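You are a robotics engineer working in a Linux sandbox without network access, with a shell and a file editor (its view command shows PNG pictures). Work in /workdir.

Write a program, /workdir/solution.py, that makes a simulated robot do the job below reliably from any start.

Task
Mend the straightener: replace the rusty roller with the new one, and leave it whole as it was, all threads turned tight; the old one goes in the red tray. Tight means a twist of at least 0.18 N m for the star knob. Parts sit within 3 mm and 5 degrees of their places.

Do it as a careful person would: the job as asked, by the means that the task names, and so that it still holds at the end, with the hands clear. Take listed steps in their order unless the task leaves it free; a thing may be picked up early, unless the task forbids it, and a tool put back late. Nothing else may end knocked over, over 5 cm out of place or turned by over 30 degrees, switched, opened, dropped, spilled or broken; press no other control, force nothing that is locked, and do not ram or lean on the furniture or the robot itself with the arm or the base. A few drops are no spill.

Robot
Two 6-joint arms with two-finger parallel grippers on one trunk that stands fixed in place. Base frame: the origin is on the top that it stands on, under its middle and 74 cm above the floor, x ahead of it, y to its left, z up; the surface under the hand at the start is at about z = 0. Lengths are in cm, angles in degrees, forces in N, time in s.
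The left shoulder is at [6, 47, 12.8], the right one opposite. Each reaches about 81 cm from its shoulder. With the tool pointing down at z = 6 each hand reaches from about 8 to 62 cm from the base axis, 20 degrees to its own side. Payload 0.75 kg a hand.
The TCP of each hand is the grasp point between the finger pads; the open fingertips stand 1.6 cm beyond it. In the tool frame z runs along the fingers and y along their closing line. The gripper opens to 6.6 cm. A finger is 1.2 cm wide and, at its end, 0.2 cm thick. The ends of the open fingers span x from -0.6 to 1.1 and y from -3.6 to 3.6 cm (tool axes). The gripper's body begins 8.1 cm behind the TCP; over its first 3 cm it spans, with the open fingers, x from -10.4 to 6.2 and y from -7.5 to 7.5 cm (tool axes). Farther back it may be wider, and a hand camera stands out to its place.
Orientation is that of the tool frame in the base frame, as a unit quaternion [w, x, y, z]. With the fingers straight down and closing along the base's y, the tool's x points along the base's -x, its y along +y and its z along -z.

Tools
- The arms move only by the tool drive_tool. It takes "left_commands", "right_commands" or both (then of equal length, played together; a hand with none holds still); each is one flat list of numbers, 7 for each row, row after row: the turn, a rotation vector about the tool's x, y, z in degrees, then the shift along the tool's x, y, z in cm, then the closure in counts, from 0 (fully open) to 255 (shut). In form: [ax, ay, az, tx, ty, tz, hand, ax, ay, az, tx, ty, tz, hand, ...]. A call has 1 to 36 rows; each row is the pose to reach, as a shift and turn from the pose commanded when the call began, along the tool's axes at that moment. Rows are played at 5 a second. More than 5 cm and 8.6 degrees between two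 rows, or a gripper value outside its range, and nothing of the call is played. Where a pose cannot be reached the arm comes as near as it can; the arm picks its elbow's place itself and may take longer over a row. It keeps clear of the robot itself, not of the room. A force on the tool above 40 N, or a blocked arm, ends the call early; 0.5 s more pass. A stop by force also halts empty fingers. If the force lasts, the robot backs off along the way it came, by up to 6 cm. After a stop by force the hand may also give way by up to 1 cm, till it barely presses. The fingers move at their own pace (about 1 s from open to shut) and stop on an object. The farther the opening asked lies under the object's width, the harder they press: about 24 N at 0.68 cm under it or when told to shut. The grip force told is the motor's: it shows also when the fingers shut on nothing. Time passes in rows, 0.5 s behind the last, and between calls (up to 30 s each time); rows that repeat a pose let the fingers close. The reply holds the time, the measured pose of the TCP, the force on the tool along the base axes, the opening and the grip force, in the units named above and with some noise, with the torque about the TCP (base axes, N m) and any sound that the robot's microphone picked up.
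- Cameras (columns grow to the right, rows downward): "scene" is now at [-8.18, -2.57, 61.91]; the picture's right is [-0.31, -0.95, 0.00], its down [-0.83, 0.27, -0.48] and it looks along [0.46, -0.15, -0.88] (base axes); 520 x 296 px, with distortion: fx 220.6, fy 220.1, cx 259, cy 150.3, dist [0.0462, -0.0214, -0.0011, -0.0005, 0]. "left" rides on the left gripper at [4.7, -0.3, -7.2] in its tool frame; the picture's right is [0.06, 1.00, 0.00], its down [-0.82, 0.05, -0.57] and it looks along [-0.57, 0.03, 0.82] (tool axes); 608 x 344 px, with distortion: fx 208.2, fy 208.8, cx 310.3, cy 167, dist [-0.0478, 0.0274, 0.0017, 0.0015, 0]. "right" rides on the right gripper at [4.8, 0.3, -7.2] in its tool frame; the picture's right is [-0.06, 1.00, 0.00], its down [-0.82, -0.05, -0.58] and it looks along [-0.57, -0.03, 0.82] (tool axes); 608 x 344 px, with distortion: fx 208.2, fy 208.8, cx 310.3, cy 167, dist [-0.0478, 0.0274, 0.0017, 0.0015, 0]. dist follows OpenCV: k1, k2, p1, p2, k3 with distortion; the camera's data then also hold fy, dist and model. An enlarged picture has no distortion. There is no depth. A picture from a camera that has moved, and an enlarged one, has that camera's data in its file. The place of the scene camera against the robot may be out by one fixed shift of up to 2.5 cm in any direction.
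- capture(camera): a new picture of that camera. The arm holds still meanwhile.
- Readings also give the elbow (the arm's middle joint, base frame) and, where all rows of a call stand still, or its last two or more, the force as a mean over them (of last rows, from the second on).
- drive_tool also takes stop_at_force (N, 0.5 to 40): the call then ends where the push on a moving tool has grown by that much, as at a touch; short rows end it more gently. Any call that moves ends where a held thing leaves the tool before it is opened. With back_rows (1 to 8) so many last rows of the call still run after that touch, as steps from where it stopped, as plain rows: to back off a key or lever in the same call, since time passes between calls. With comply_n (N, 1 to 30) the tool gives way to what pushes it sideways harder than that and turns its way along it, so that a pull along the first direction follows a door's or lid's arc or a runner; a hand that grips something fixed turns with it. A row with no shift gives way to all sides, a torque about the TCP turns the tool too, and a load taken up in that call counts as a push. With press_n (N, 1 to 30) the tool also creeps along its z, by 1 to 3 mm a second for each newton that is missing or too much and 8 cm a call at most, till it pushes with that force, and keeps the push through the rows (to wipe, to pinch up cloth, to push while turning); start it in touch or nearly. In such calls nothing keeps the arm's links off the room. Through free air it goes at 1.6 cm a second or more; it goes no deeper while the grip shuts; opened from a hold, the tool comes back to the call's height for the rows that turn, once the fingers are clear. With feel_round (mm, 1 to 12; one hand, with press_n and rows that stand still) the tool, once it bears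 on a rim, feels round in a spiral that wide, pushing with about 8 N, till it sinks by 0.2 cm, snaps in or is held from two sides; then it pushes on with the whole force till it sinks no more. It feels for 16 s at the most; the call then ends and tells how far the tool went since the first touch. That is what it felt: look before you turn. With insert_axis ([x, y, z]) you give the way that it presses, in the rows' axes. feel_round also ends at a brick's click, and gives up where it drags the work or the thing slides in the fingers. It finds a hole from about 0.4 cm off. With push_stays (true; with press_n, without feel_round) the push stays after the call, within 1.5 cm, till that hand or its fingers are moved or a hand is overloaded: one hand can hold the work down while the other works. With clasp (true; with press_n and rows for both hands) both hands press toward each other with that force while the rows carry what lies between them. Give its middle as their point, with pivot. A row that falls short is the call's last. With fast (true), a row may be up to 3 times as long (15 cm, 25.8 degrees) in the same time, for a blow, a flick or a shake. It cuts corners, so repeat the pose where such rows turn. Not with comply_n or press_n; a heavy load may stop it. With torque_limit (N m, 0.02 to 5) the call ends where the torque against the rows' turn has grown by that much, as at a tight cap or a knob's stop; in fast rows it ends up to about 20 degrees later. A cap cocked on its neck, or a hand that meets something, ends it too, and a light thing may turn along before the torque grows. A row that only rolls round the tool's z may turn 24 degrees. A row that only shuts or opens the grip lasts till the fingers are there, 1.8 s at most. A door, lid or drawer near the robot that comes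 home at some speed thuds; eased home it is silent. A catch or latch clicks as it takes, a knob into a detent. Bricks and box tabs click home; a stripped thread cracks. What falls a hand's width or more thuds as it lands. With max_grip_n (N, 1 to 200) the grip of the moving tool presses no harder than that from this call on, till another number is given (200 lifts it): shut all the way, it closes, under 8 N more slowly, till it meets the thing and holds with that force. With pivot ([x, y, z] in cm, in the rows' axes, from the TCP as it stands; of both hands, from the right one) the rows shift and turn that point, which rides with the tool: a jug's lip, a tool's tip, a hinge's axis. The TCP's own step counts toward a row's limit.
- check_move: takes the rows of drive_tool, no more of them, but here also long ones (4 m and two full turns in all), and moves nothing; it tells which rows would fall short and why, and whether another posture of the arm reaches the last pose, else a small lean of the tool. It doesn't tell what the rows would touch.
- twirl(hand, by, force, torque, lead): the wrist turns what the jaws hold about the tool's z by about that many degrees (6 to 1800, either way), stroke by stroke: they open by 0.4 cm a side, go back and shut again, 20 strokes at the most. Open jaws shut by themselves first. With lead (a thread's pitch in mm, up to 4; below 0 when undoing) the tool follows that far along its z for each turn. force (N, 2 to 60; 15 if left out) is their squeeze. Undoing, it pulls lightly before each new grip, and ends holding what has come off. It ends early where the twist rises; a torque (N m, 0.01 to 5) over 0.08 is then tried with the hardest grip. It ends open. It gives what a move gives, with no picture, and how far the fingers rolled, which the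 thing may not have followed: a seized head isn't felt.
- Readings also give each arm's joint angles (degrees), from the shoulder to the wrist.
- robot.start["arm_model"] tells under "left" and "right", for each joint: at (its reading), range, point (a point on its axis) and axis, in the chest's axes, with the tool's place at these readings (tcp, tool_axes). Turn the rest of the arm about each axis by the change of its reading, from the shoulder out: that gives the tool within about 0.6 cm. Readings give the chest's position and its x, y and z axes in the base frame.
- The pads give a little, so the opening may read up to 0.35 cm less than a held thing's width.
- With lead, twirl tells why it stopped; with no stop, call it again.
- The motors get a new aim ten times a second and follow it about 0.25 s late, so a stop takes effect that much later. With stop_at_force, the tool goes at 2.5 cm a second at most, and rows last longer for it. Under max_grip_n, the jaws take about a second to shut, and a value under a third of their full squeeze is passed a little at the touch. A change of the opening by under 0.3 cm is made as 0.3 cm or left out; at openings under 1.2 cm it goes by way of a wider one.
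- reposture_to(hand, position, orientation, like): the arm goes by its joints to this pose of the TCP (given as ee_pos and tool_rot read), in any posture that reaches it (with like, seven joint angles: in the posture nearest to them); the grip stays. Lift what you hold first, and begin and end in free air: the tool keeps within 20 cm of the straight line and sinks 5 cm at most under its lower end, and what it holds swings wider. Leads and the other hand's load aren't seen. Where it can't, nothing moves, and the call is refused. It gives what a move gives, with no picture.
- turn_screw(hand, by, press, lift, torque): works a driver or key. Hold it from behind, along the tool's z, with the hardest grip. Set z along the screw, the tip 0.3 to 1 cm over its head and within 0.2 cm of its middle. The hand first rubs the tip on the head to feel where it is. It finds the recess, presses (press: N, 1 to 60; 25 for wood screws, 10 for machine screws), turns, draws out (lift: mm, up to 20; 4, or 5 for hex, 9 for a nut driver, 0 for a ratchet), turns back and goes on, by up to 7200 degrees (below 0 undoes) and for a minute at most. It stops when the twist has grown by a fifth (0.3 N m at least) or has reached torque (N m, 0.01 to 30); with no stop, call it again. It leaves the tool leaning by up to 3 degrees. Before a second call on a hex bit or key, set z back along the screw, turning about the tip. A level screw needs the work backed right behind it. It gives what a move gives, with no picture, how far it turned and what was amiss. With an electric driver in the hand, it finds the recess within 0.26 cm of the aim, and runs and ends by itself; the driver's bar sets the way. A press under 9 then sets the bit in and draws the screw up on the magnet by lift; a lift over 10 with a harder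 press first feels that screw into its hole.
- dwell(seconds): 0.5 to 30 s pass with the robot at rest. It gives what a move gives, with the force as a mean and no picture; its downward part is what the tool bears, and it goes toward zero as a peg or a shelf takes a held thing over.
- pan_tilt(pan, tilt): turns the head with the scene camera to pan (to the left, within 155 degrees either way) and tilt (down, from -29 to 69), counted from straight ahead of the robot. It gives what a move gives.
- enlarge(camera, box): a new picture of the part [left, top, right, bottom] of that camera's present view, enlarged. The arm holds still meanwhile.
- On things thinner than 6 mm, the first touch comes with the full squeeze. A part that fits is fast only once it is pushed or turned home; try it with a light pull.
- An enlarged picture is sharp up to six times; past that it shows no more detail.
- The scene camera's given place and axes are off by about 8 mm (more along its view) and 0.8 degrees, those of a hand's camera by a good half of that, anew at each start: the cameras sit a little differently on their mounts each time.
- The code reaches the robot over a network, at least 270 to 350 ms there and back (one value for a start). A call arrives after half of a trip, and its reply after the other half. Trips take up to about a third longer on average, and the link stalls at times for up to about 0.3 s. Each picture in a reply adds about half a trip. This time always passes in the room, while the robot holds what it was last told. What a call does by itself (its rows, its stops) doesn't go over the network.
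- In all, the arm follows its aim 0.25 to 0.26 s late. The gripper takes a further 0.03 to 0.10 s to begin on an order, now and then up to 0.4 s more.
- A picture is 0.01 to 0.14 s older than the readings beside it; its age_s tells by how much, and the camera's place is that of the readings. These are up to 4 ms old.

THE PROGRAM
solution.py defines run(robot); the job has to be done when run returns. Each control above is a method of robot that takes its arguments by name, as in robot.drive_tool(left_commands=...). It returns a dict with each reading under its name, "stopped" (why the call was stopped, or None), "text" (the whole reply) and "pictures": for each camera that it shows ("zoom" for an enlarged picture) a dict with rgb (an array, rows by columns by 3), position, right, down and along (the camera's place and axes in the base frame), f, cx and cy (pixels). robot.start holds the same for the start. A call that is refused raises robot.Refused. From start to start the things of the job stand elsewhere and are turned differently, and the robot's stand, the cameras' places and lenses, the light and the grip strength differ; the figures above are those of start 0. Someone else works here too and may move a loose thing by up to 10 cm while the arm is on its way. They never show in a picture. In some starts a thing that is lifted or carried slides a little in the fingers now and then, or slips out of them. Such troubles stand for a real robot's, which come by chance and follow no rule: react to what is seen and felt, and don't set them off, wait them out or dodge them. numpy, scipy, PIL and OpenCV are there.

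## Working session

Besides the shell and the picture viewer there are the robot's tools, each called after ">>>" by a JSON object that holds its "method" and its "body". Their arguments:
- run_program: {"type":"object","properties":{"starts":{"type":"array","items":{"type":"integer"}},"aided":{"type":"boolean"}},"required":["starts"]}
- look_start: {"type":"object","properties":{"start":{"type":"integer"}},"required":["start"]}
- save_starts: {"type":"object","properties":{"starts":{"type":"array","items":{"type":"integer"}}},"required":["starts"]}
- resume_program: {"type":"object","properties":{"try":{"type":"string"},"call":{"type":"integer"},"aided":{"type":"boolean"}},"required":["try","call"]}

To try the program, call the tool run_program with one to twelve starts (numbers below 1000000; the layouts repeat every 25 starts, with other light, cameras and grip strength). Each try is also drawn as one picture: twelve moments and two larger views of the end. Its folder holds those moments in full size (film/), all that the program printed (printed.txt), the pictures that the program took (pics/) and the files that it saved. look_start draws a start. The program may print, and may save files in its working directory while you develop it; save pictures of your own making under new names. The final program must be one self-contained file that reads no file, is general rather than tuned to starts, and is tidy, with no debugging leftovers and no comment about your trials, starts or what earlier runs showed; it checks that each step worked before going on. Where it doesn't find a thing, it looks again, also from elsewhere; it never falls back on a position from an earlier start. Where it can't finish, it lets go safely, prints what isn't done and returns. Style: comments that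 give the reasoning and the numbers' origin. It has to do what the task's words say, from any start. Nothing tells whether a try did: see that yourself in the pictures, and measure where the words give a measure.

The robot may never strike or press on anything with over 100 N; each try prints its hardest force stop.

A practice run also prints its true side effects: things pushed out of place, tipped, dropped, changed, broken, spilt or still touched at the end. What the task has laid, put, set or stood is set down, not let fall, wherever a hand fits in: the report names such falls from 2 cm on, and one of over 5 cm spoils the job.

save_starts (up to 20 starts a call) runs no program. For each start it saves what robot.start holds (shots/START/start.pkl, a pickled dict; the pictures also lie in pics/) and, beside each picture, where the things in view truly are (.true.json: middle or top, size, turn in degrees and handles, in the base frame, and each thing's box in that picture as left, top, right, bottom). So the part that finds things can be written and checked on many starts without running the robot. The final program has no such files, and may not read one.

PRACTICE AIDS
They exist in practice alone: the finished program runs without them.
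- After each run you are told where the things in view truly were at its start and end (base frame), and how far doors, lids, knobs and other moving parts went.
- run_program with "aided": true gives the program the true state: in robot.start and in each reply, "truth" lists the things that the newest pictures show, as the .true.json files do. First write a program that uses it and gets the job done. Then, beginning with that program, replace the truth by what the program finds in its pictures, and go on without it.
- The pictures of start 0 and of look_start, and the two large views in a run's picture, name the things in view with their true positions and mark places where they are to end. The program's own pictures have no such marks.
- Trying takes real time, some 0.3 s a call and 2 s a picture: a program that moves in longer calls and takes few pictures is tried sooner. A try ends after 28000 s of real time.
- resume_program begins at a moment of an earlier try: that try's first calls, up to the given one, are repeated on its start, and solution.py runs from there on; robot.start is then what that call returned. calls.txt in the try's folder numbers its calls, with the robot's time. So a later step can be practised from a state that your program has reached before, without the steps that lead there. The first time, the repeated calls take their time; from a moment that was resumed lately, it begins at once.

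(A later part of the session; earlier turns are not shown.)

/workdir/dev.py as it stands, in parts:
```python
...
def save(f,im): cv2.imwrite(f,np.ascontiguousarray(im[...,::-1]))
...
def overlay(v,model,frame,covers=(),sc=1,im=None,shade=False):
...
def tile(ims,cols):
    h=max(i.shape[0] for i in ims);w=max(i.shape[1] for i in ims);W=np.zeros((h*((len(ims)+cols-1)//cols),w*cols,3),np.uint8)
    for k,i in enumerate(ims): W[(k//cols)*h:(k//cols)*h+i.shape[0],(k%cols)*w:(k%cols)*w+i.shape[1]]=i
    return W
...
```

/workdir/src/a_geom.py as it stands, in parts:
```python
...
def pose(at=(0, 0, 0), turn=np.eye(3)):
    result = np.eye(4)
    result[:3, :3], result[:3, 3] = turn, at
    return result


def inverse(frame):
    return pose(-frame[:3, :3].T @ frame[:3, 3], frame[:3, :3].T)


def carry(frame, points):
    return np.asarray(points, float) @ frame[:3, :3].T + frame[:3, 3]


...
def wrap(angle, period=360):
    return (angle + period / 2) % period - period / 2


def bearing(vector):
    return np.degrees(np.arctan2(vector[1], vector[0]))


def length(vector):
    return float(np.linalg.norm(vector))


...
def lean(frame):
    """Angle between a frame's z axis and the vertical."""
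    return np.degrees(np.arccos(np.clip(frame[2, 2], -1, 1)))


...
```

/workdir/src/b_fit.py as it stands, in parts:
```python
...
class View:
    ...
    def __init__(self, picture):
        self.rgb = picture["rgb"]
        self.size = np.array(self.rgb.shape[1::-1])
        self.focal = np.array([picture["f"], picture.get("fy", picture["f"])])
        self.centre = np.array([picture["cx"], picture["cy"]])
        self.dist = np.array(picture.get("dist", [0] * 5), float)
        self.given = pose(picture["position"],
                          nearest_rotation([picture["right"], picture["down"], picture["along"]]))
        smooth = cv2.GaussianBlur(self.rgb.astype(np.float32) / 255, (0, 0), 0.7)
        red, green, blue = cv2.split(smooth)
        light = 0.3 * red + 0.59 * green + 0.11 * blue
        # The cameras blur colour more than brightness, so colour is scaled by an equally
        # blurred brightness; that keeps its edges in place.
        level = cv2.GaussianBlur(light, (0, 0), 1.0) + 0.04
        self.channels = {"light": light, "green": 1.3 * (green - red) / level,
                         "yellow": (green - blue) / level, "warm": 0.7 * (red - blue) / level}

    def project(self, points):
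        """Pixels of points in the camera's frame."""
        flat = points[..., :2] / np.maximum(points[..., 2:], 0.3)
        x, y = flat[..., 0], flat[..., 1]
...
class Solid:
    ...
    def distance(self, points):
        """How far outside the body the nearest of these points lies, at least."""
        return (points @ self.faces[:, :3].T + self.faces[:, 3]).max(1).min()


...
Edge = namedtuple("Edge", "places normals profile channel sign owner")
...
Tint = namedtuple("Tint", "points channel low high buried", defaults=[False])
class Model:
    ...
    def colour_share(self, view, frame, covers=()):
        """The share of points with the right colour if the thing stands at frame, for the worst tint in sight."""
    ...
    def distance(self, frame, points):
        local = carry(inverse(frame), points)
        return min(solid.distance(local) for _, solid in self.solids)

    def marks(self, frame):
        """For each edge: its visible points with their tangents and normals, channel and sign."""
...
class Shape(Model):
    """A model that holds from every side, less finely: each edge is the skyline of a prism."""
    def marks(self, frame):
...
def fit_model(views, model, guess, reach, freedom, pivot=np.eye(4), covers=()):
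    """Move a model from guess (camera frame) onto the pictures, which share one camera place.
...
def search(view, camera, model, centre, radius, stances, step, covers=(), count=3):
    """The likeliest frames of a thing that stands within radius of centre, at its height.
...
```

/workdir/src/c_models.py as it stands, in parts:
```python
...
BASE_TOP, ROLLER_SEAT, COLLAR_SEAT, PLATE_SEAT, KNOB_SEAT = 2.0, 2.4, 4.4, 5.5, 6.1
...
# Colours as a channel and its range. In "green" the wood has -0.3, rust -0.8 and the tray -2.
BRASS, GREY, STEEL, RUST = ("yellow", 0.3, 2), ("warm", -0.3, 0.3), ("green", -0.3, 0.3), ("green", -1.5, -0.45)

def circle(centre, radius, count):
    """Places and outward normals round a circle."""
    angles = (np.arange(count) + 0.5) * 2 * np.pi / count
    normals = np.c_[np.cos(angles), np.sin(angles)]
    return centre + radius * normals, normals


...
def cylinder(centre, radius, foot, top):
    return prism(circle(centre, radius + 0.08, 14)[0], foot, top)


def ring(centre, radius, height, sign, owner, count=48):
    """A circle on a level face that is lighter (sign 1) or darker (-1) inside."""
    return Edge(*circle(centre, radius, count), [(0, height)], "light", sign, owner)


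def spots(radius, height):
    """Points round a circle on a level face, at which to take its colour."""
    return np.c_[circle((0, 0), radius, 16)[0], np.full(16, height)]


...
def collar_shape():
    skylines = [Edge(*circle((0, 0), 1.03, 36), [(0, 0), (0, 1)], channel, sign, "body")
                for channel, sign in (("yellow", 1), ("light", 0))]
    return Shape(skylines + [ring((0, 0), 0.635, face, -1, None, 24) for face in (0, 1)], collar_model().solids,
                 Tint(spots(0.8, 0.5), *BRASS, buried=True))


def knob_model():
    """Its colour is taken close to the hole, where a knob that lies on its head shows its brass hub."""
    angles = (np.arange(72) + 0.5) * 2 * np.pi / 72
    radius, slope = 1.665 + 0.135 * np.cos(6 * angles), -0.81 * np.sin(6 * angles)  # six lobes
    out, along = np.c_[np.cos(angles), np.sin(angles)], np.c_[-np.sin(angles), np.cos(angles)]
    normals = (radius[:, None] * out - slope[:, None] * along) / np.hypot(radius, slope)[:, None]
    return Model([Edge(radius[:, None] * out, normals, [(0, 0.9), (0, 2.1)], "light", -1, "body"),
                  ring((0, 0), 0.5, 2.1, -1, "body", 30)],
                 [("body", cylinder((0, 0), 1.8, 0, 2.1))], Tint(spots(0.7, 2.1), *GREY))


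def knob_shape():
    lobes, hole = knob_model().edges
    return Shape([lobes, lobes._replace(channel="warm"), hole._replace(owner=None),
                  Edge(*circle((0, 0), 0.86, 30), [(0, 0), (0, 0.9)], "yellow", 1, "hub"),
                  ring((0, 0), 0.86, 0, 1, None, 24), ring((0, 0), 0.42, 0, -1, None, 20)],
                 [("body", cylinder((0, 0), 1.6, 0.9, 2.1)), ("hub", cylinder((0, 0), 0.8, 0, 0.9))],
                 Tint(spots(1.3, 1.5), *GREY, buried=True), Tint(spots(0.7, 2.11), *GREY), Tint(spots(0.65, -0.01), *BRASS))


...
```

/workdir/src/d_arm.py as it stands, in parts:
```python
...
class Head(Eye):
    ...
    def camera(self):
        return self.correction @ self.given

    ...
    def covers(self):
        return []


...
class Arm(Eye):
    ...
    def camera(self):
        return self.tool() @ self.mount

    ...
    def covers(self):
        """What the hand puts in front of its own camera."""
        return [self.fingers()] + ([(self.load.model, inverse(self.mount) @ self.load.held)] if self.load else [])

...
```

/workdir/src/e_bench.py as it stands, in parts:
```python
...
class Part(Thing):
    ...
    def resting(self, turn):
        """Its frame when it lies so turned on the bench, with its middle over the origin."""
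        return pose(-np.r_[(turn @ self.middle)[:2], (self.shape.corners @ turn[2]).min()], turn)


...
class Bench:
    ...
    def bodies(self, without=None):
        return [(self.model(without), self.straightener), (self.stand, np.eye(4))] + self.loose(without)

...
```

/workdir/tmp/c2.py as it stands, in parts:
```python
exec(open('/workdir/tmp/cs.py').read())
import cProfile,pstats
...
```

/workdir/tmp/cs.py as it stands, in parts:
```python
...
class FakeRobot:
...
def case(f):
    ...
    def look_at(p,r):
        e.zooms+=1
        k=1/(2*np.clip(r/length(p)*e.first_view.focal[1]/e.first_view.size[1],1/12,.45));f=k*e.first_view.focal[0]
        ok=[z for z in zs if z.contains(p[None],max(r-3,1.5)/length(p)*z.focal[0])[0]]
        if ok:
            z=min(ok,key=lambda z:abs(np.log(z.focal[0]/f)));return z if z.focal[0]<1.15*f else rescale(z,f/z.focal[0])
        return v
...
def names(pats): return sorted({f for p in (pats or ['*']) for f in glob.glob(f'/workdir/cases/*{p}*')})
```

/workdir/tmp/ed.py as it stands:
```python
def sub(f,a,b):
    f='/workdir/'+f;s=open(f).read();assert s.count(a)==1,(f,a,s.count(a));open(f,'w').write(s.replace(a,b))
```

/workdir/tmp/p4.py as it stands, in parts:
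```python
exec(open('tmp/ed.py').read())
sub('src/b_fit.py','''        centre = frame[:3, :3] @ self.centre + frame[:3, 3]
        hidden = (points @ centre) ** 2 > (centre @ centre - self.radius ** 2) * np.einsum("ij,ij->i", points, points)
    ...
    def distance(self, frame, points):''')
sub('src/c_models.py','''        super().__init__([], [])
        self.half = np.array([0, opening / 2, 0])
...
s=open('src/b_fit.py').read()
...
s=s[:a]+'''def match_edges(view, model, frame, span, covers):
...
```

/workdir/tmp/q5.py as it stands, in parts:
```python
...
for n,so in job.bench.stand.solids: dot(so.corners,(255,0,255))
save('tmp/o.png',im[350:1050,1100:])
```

```bash
cd /workdir; export OMP_NUM_THREADS=1 OPENBLAS_NUM_THREADS=1; mkdir -p neg; mv cases/65_14[69]* cases/66_* cases/67_* cases/68_* neg/; cat > tmp/c3.py <<'EOF'
# fit from the true place; is the truth found by search, and accepted?
exec(open('/workdir/tmp/cs.py').read())
from multiprocessing import Pool
def one(f):
    job,e,part,v,t,c=case(f);cam=e.camera();s=job.sight;covers=s.covers(e,job.bench.bodies(part));seen=carry(inverse(cam),c)
    close=e.look_at(seen,part.radius+3);sh=part.shape
    turns=[r for r in part.turns if abs(np.degrees(np.arccos(r[2,2]))-t['tilt'])<25 and (part.round or abs(wrap(bearing(r[:,1])-180-t['yaw'],180))<8)]
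    F=[fit_model([close],sh,inverse(cam)@pose(c-r@part.middle,r),np.degrees(3.5*part.step/length(seen)),[20,20,20,1,1,1],pose(part.middle),covers) for r in turns]
    fit=max(F,key=lambda f:f.count*f.share);T=cam@fit.frame;n=sum(len(m[0]) for m in sh.marks(fit.frame))
    st=[part.resting(r) for r in part.turns];rank=[]
    for h in (0,BASE_TOP,KNOB_SEAT):
        R=search(v,cam,sh,np.r_[part.place[:2,3],h],14,st,part.step,covers,8)
        def off(r):
            m=carry(inverse(cam),carry(r,part.middle));return length(m/length(m)*length(seen)-seen)
        rank.append(next((i for i,r in enumerate(R) if off(r)<1.2),None))
    im=overlay(close,sh,fit.frame,covers);u=close.project(seen).astype(int);r=int(close.focal[0]*(part.radius+1.5)/length(seen))
    im=cv2.resize(cv2.getRectSubPix(im,(2*r,2*r),tuple(map(float,u))),(300,300));cv2.putText(im,os.path.basename(f)[:6],(5,20),0,.6,(255,0,255),2)
    return f"{os.path.basename(f)[:-4]:14s} tilt {t['tilt']:3d} zoom {close.focal[0]/v.focal[0]:.1f} d{carry(T,part.middle)-c} lean {lean(T):.0f} n {fit.count} share {fit.share:.2f} whole {fit.count/n:.2f} col {sh.colour_share(close,fit.frame,covers):.2f} dist {job.bench.distance(carry(T,[part.middle]),part):.1f} rank {rank}",im
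with Pool(2) as p: R=p.map(one,names(sys.argv[1:]),1)
print('\n'.join(r[0] for r in R));save('tmp/o.png',tile([r[1] for r in R],6))
EOF
python3 tmp/c3.py 62_178 65_080 69_232 70_070 70_088 70_097 70_106 70_116 70_143 71_168 71_175 72_068 72_079 73_068 73_071 73_079 73_165 73_540
```

```text
62_178_plate   tilt  12 zoom 1.0 d[-0.07  0.01  0.07] lean 11 n 233 share 0.68 whole 0.50 col 1.00 dist 1.5 rank [0, 0, 0]
65_080_knob    tilt  44 zoom 2.7 d[0.57 0.12 0.72] lean 46 n 207 share 0.84 whole 0.84 col 1.00 dist 2.2 rank [0, 0, None]
69_232_collar  tilt  90 zoom 4.7 d[-0.12  0.03 -0.28] lean 87 n 47 share 0.41 whole 0.53 col 1.00 dist 1.8 rank [0, 0, None]
70_070_knob    tilt  90 zoom 3.9 d[-0.08  0.04 -0.22] lean 91 n 100 share 0.43 whole 0.37 col 0.60 dist 2.7 rank [None, 0, None]
70_088_knob    tilt  90 zoom 2.2 d[-0.09 -0.06  0.09] lean 91 n 136 share 0.61 whole 0.61 col 0.56 dist 2.6 rank [None, 0, None]
70_097_knob    tilt  90 zoom 3.8 d[-0.26  0.25  0.4 ] lean 92 n 132 share 0.59 whole 0.59 col 0.62 dist 2.7 rank [0, None, None]
70_106_knob    tilt  90 zoom 4.0 d[-0.13  0.01  0.31] lean 85 n 60 share 0.24 whole 0.24 col 1.00 dist 2.6 rank [0, 0, None]
70_116_knob    tilt  90 zoom 3.7 d[-0.06  0.18 -0.33] lean 92 n 114 share 0.49 whole 0.49 col 0.06 dist 2.8 rank [0, None, None]
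70_143_knob    tilt  90 zoom 3.6 d[-0.47  0.25  0.47] lean 93 n 129 share 0.58 whole 0.58 col 0.56 dist 2.6 rank [None, 0, None]
71_168_plate   tilt  12 zoom 1.1 d[-0.25  0.04  0.55] lean 16 n 123 share 0.71 whole 0.27 col 1.00 dist 2.3 rank [None, None, 0]
71_175_plate   tilt  12 zoom 1.0 d[-0.16  0.01 -0.06] lean 10 n 229 share 0.68 whole 0.51 col 1.00 dist 1.8 rank [None, None, 0]
72_068_knob    tilt   0 zoom 3.9 d[0.04 0.13 0.08] lean 1 n 39 share 0.20 whole 0.18 col 1.00 dist 1.2 rank [5, 1, 1]
72_079_knob    tilt   0 zoom 3.7 d[0.   0.13 0.01] lean 3 n 33 share 0.16 whole 0.15 col 1.00 dist 1.2 rank [3, 2, None]
73_068_knob    tilt 180 zoom 1.0 d[ 0.08  0.03 -0.06] lean 177 n 135 share 0.62 whole 0.47 col 0.81 dist 2.1 rank [None, 0, None]
73_071_knob    tilt 180 zoom 1.0 d[ 0.07  0.07 -0.12] lean 179 n 171 share 0.62 whole 0.62 col 0.88 dist 2.1 rank [None, None, None]
73_079_knob    tilt 180 zoom 5.0 d[ 0.1   0.26 -0.04] lean 180 n 145 share 0.51 whole 0.52 col 0.75 dist 2.2 rank [None, 0, None]
73_165_knob    tilt  90 zoom 2.2 d[-0.19 -1.09  1.26] lean 90 n 55 share 0.23 whole 0.23 col 0.00 dist 6.9 rank [0, 0, None]
73_540_knob    tilt 180 zoom 1.0 d[ 0.02 -0.11  0.11] lean 178 n 115 share 0.62 whole 0.42 col 1.00 dist 4.2 rank [0, 0, 1]/workdir/tmp/c3.py:7: RuntimeWarning: invalid value encountered in arccos
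  turns=[r for r in part.turns if abs(np.degrees(np.arccos(r[2,2]))-t['tilt'])<25 and (part.round or abs(wrap(bearing(r[:,1])-180-t['yaw'],180))<8)]
/workdir/tmp/c3.py:7: RuntimeWarning: invalid value encountered in arccos
  turns=[r for r in part.turns if abs(np.degrees(np.arccos(r[2,2]))-t['tilt'])<25 and (part.round or abs(wrap(bearing(r[:,1])-180-t['yaw'],180))<8)]
```

View /workdir/tmp/o.png

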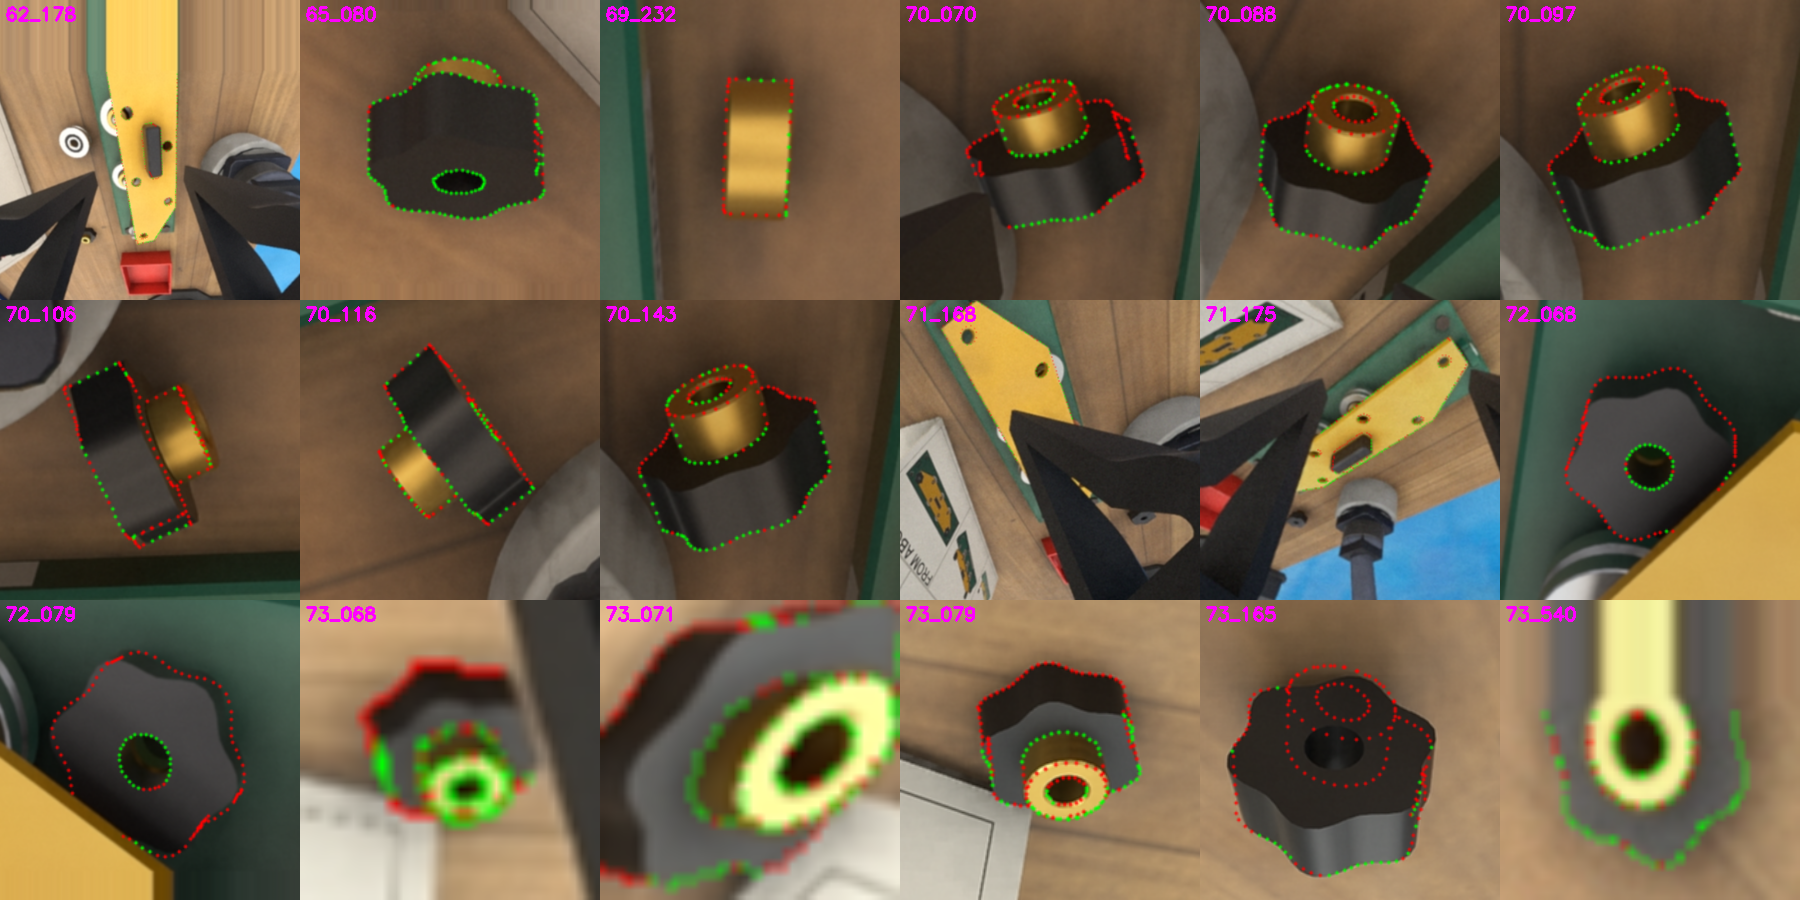

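```bash
cd /workdir; export OMP_NUM_THREADS=1 OPENBLAS_NUM_THREADS=1; cat > tmp/c4.py <<'EOF'
exec(open('/workdir/tmp/cs.py').read())
ims=[]
for f in names(sys.argv[1:]):
    job,e,part,v,t,c=case(f);cam=e.camera();seen=carry(inverse(cam),c)
    close=e.look_at(seen,part.radius+7);u=close.project(seen).astype(int);r=int(close.focal[0]*(part.radius+3)/length(seen))
    sm=cv2.GaussianBlur(close.rgb.astype(np.float32)/255,(0,0),.7);R,G,B=cv2.split(sm);L=.3*R+.59*G+.11*B;lv=cv2.GaussianBlur(L,(0,0),1)+.04
    ch=np.hypot(1.3*(G-R),G-B)/lv;so=ch+.3*np.log(L+.02)
    cut=lambda im:cv2.resize(cv2.getRectSubPix(im,(2*r,2*r),tuple(map(float,u))),(200,200))
    g=lambda a,lo,hi:cv2.applyColorMap((np.clip((a-lo)/(hi-lo),0,1)*255).astype(np.uint8),cv2.COLORMAP_JET)[...,::-1].copy()
    ims.append(np.vstack([cut(close.rgb),cut(g(ch,0,1)),cut(g(so,-.6,.6))]))
save('tmp/o.png',tile(ims,9))
EOF
python3 tmp/c4.py 62_071 62_074 62_151 64_130 65_080 69_156 70_070 70_088 70_106 70_116 72_068 72_079 73_079 73_165 73_117 73_522 73_570 73_191
```

```text
(no output)
```

View /workdir/tmp/o.png

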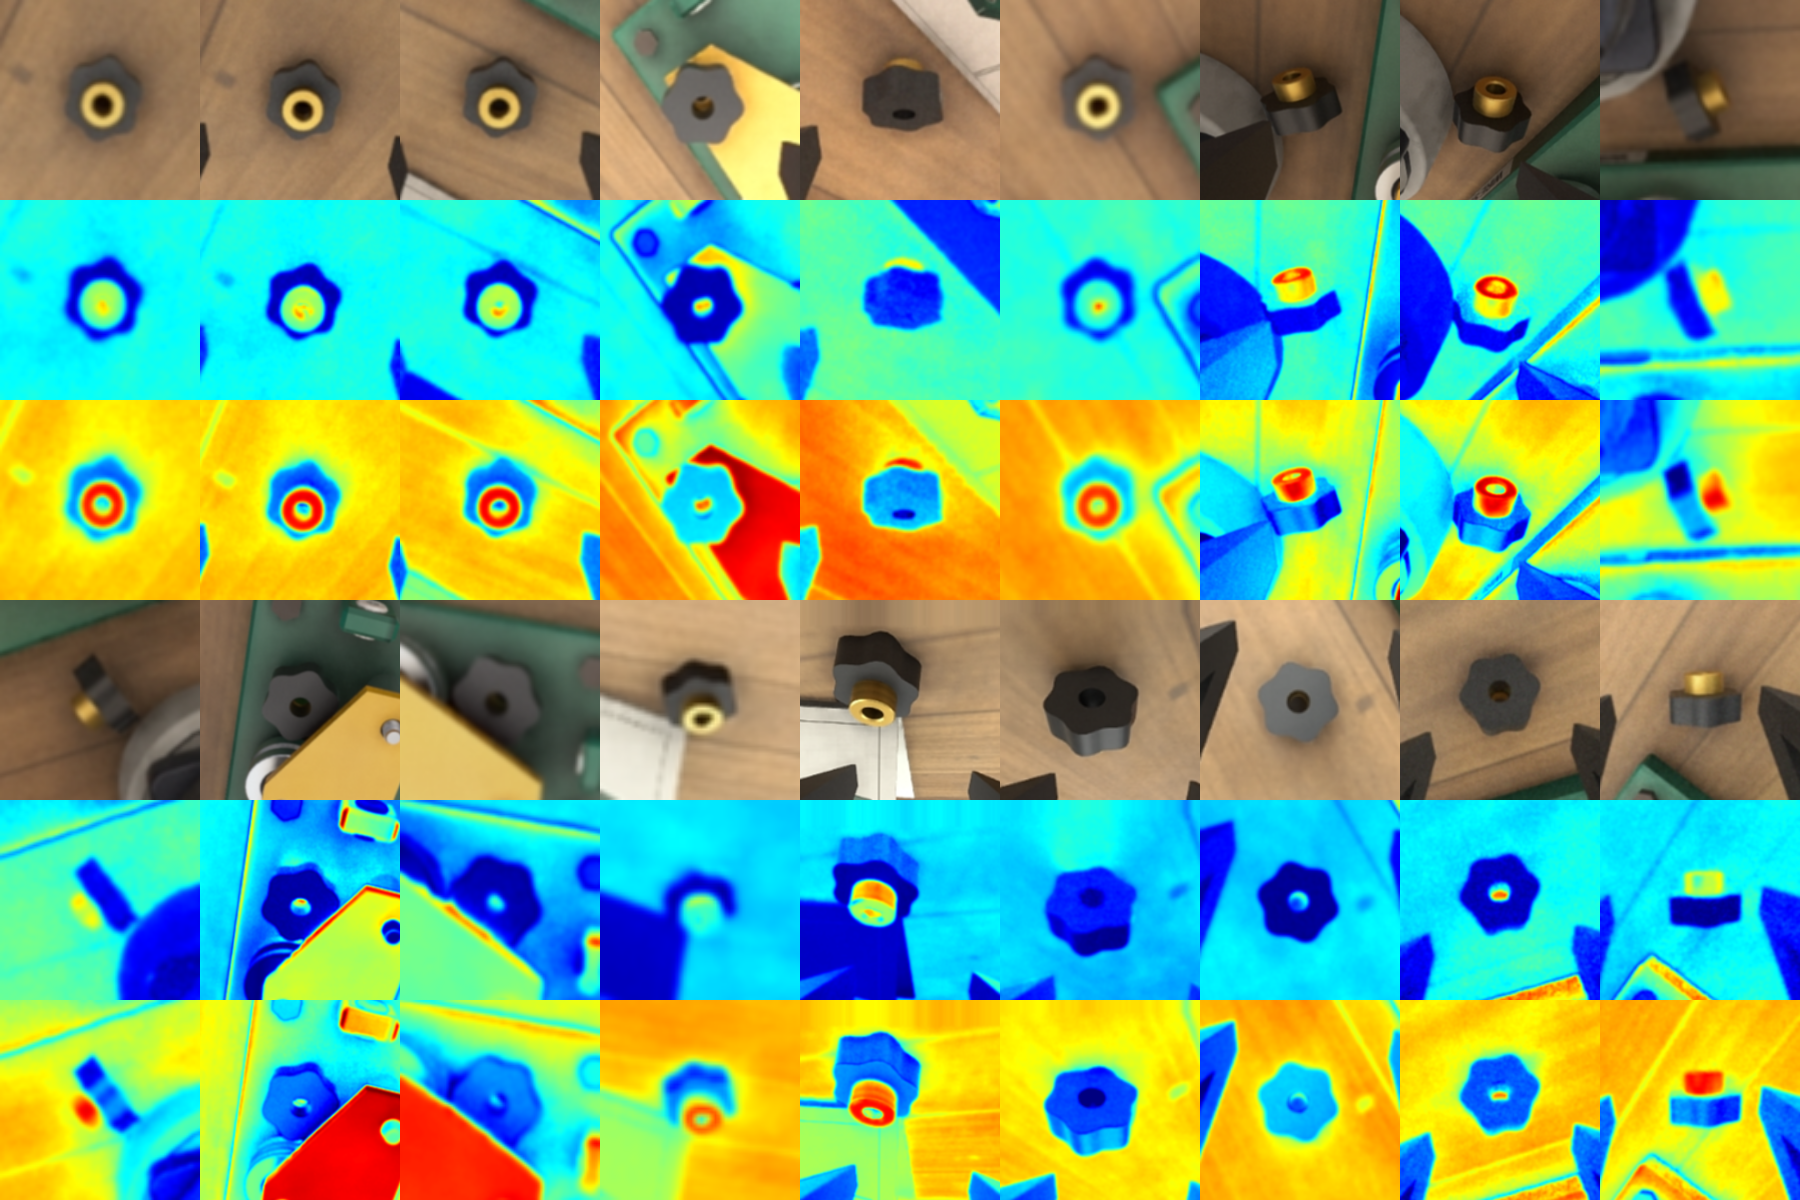

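```bash
cd /workdir; export OMP_NUM_THREADS=1 OPENBLAS_NUM_THREADS=1; cat > tmp/p5.py <<'EOF'
exec(open('tmp/ed.py').read())
sub('src/b_fit.py','''                         "yellow": (green - blue) / level, "warm": 0.7 * (red - blue) / level}
''','''                         "yellow": (green - blue) / level, "warm": 0.7 * (red - blue) / level}
        # Brass is lighter or more colourful than all that it may lie on, and black plastic less so.
        self.channels["vivid"] = (np.hypot(self.channels["green"], self.channels["yellow"])
                                  + 0.3 * np.log(light + 0.02))
''')
sub('src/c_models.py','''    return Shape([lobes, lobes._replace(channel="warm"), hole._replace(owner=None),
                  Edge(*circle((0, 0), 0.86, 30), [(0, 0), (0, 0.9)], "yellow", 1, "hub"),
                  ring((0, 0), 0.86, 0, 1, None, 24), ring((0, 0), 0.42, 0, -1, None, 20)],
                 [("body", cylinder((0, 0), 1.6, 0.9, 2.1)), ("hub", cylinder((0, 0), 0.8, 0, 0.9))],
                 Tint(spots(1.3, 1.5), *GREY, buried=True), Tint(spots(0.7, 2.11), *GREY), Tint(spots(0.65, -0.01), *BRASS))''',
'''    return Shape([lobes._replace(channel="vivid"), lobes._replace(channel="green", sign=0), hole._replace(owner=None),
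                  Edge(*circle((0, 0), 0.86, 48), [(0, 0), (0, 0.9)], "vivid", 1, "hub"),
                  ring((0, 0), 0.42, 0, -1, None, 20)],
                 [("body", cylinder((0, 0), 1.6, 0.9, 2.1)), ("hub", cylinder((0, 0), 0.8, 0, 0.9))],
                 Tint(spots(1.3, 1.5), *BLACK, buried=True), Tint(spots(0.7, 2.11), *BLACK), Tint(spots(0.65, -0.01), *BRASS))''')
sub('src/c_models.py','''BRASS, GREY, STEEL, RUST = ("yellow", 0.3, 2), ("warm", -0.3, 0.3), ("green", -0.3, 0.3), ("green", -1.5, -0.45)''',
'''BRASS, BLACK, STEEL, RUST = ("yellow", 0.3, 2), ("vivid", -2, -0.02), ("green", -0.3, 0.3), ("green", -1.5, -0.45)''')
sub('src/c_models.py','''Tint(spots(0.7, 2.1), *GREY))''','''Tint(spots(0.7, 2.1), *BLACK))''')
sub('src/c_models.py','''for channel, sign in (("yellow", 1), ("light", 0))]''','''for channel, sign in (("yellow", 1), ("vivid", 1))]''')
EOF
python3 tmp/p5.py; sed -i 's/part.radius+3)/part.radius+float(os.environ.get("Z",6)))/' tmp/c3.py; Z=6 python3 tmp/c3.py 62_071 62_151 65_080 69_232 69_235 64_196 70_070 70_088 70_097 70_106 70_116 70_143 72_068 72_079 73_068 73_071 73_079 73_540 2>&1 | grep -v -i warn
```

```text
62_071_knob    tilt 180 zoom 1.0 d[ 0.08  0.02 -0.35] lean 179 n 179 share 0.73 whole 0.73 col 0.81 dist 6.9 rank [0, 0, None]
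62_151_knob    tilt 180 zoom 1.0 d[ 0.2  -0.   -0.37] lean 175 n 174 share 0.65 whole 0.65 col 0.62 dist 4.3 rank [0, 0, None]
64_196_collar  tilt   0 zoom 1.0 d[ 0.01 -0.    0.08] lean 5 n 74 share 0.64 whole 0.64 col 1.00 dist 0.6 rank [0, 0, 3]
65_080_knob    tilt  44 zoom 1.0 d[0.56 0.12 0.59] lean 47 n 188 share 0.77 whole 0.77 col 1.00 dist 2.2 rank [0, 0, None]
69_232_collar  tilt  90 zoom 1.0 d[-0.08  0.08 -0.32] lean 91 n 73 share 0.63 whole 0.63 col 1.00 dist 1.8 rank [0, 0, 4]
69_235_collar  tilt  90 zoom 1.0 d[-0.19  0.09 -0.42] lean 90 n 74 share 0.64 whole 0.64 col 1.00 dist 1.9 rank [0, 0, None]
70_070_knob    tilt  90 zoom 2.7 d[-0.16  0.02 -0.37] lean 92 n 137 share 0.59 whole 0.52 col 0.81 dist 2.6 rank [0, 0, None]
70_088_knob    tilt  90 zoom 1.4 d[-0.17 -0.4   0.29] lean 91 n 148 share 0.68 whole 0.68 col 0.69 dist 2.3 rank [0, 0, None]
70_097_knob    tilt  90 zoom 2.4 d[-0.27  0.2   0.41] lean 92 n 166 share 0.76 whole 0.76 col 0.81 dist 2.7 rank [0, 0, None]
70_106_knob    tilt  90 zoom 2.5 d[-0.13  0.16  0.16] lean 85 n 112 share 0.52 whole 0.47 col 1.00 dist 2.7 rank [0, None, None]
70_116_knob    tilt  90 zoom 2.3 d[ 0.05  0.23 -0.3 ] lean 94 n 137 share 0.58 whole 0.49 col 0.75 dist 2.9 rank [0, 0, None]
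70_143_knob    tilt  90 zoom 2.3 d[-0.45  0.37  0.25] lean 93 n 167 share 0.77 whole 0.77 col 0.81 dist 2.7 rank [0, 0, None]
72_068_knob    tilt   0 zoom 2.4 d[ 0.01  0.07 -0.09] lean 1 n 141 share 0.69 whole 0.64 col 1.00 dist 1.1 rank [1, 0, 1]
72_079_knob    tilt   0 zoom 1.0 d[-0.15  0.01  0.74] lean 3 n 120 share 0.62 whole 0.54 col 1.00 dist 1.7 rank [1, 0, 0]
73_068_knob    tilt 180 zoom 1.0 d[ 0.37  0.14 -0.32] lean 176 n 145 share 0.73 whole 0.55 col 0.75 dist 1.8 rank [None, 0, None]
73_071_knob    tilt 180 zoom 1.0 d[ 0.19  0.09 -0.23] lean 179 n 190 share 0.66 whole 0.71 col 0.75 dist 2.0 rank [None, None, None]
73_079_knob    tilt 180 zoom 1.0 d[ 0.49  0.2  -0.48] lean 178 n 205 share 0.77 whole 0.77 col 0.75 dist 1.6 rank [None, None, None]
73_540_knob    tilt 180 zoom 1.0 d[ 0.06 -0.13 -0.25] lean 175 n 140 share 0.78 whole 0.52 col 1.00 dist 4.3 rank [0, 0, None]
```

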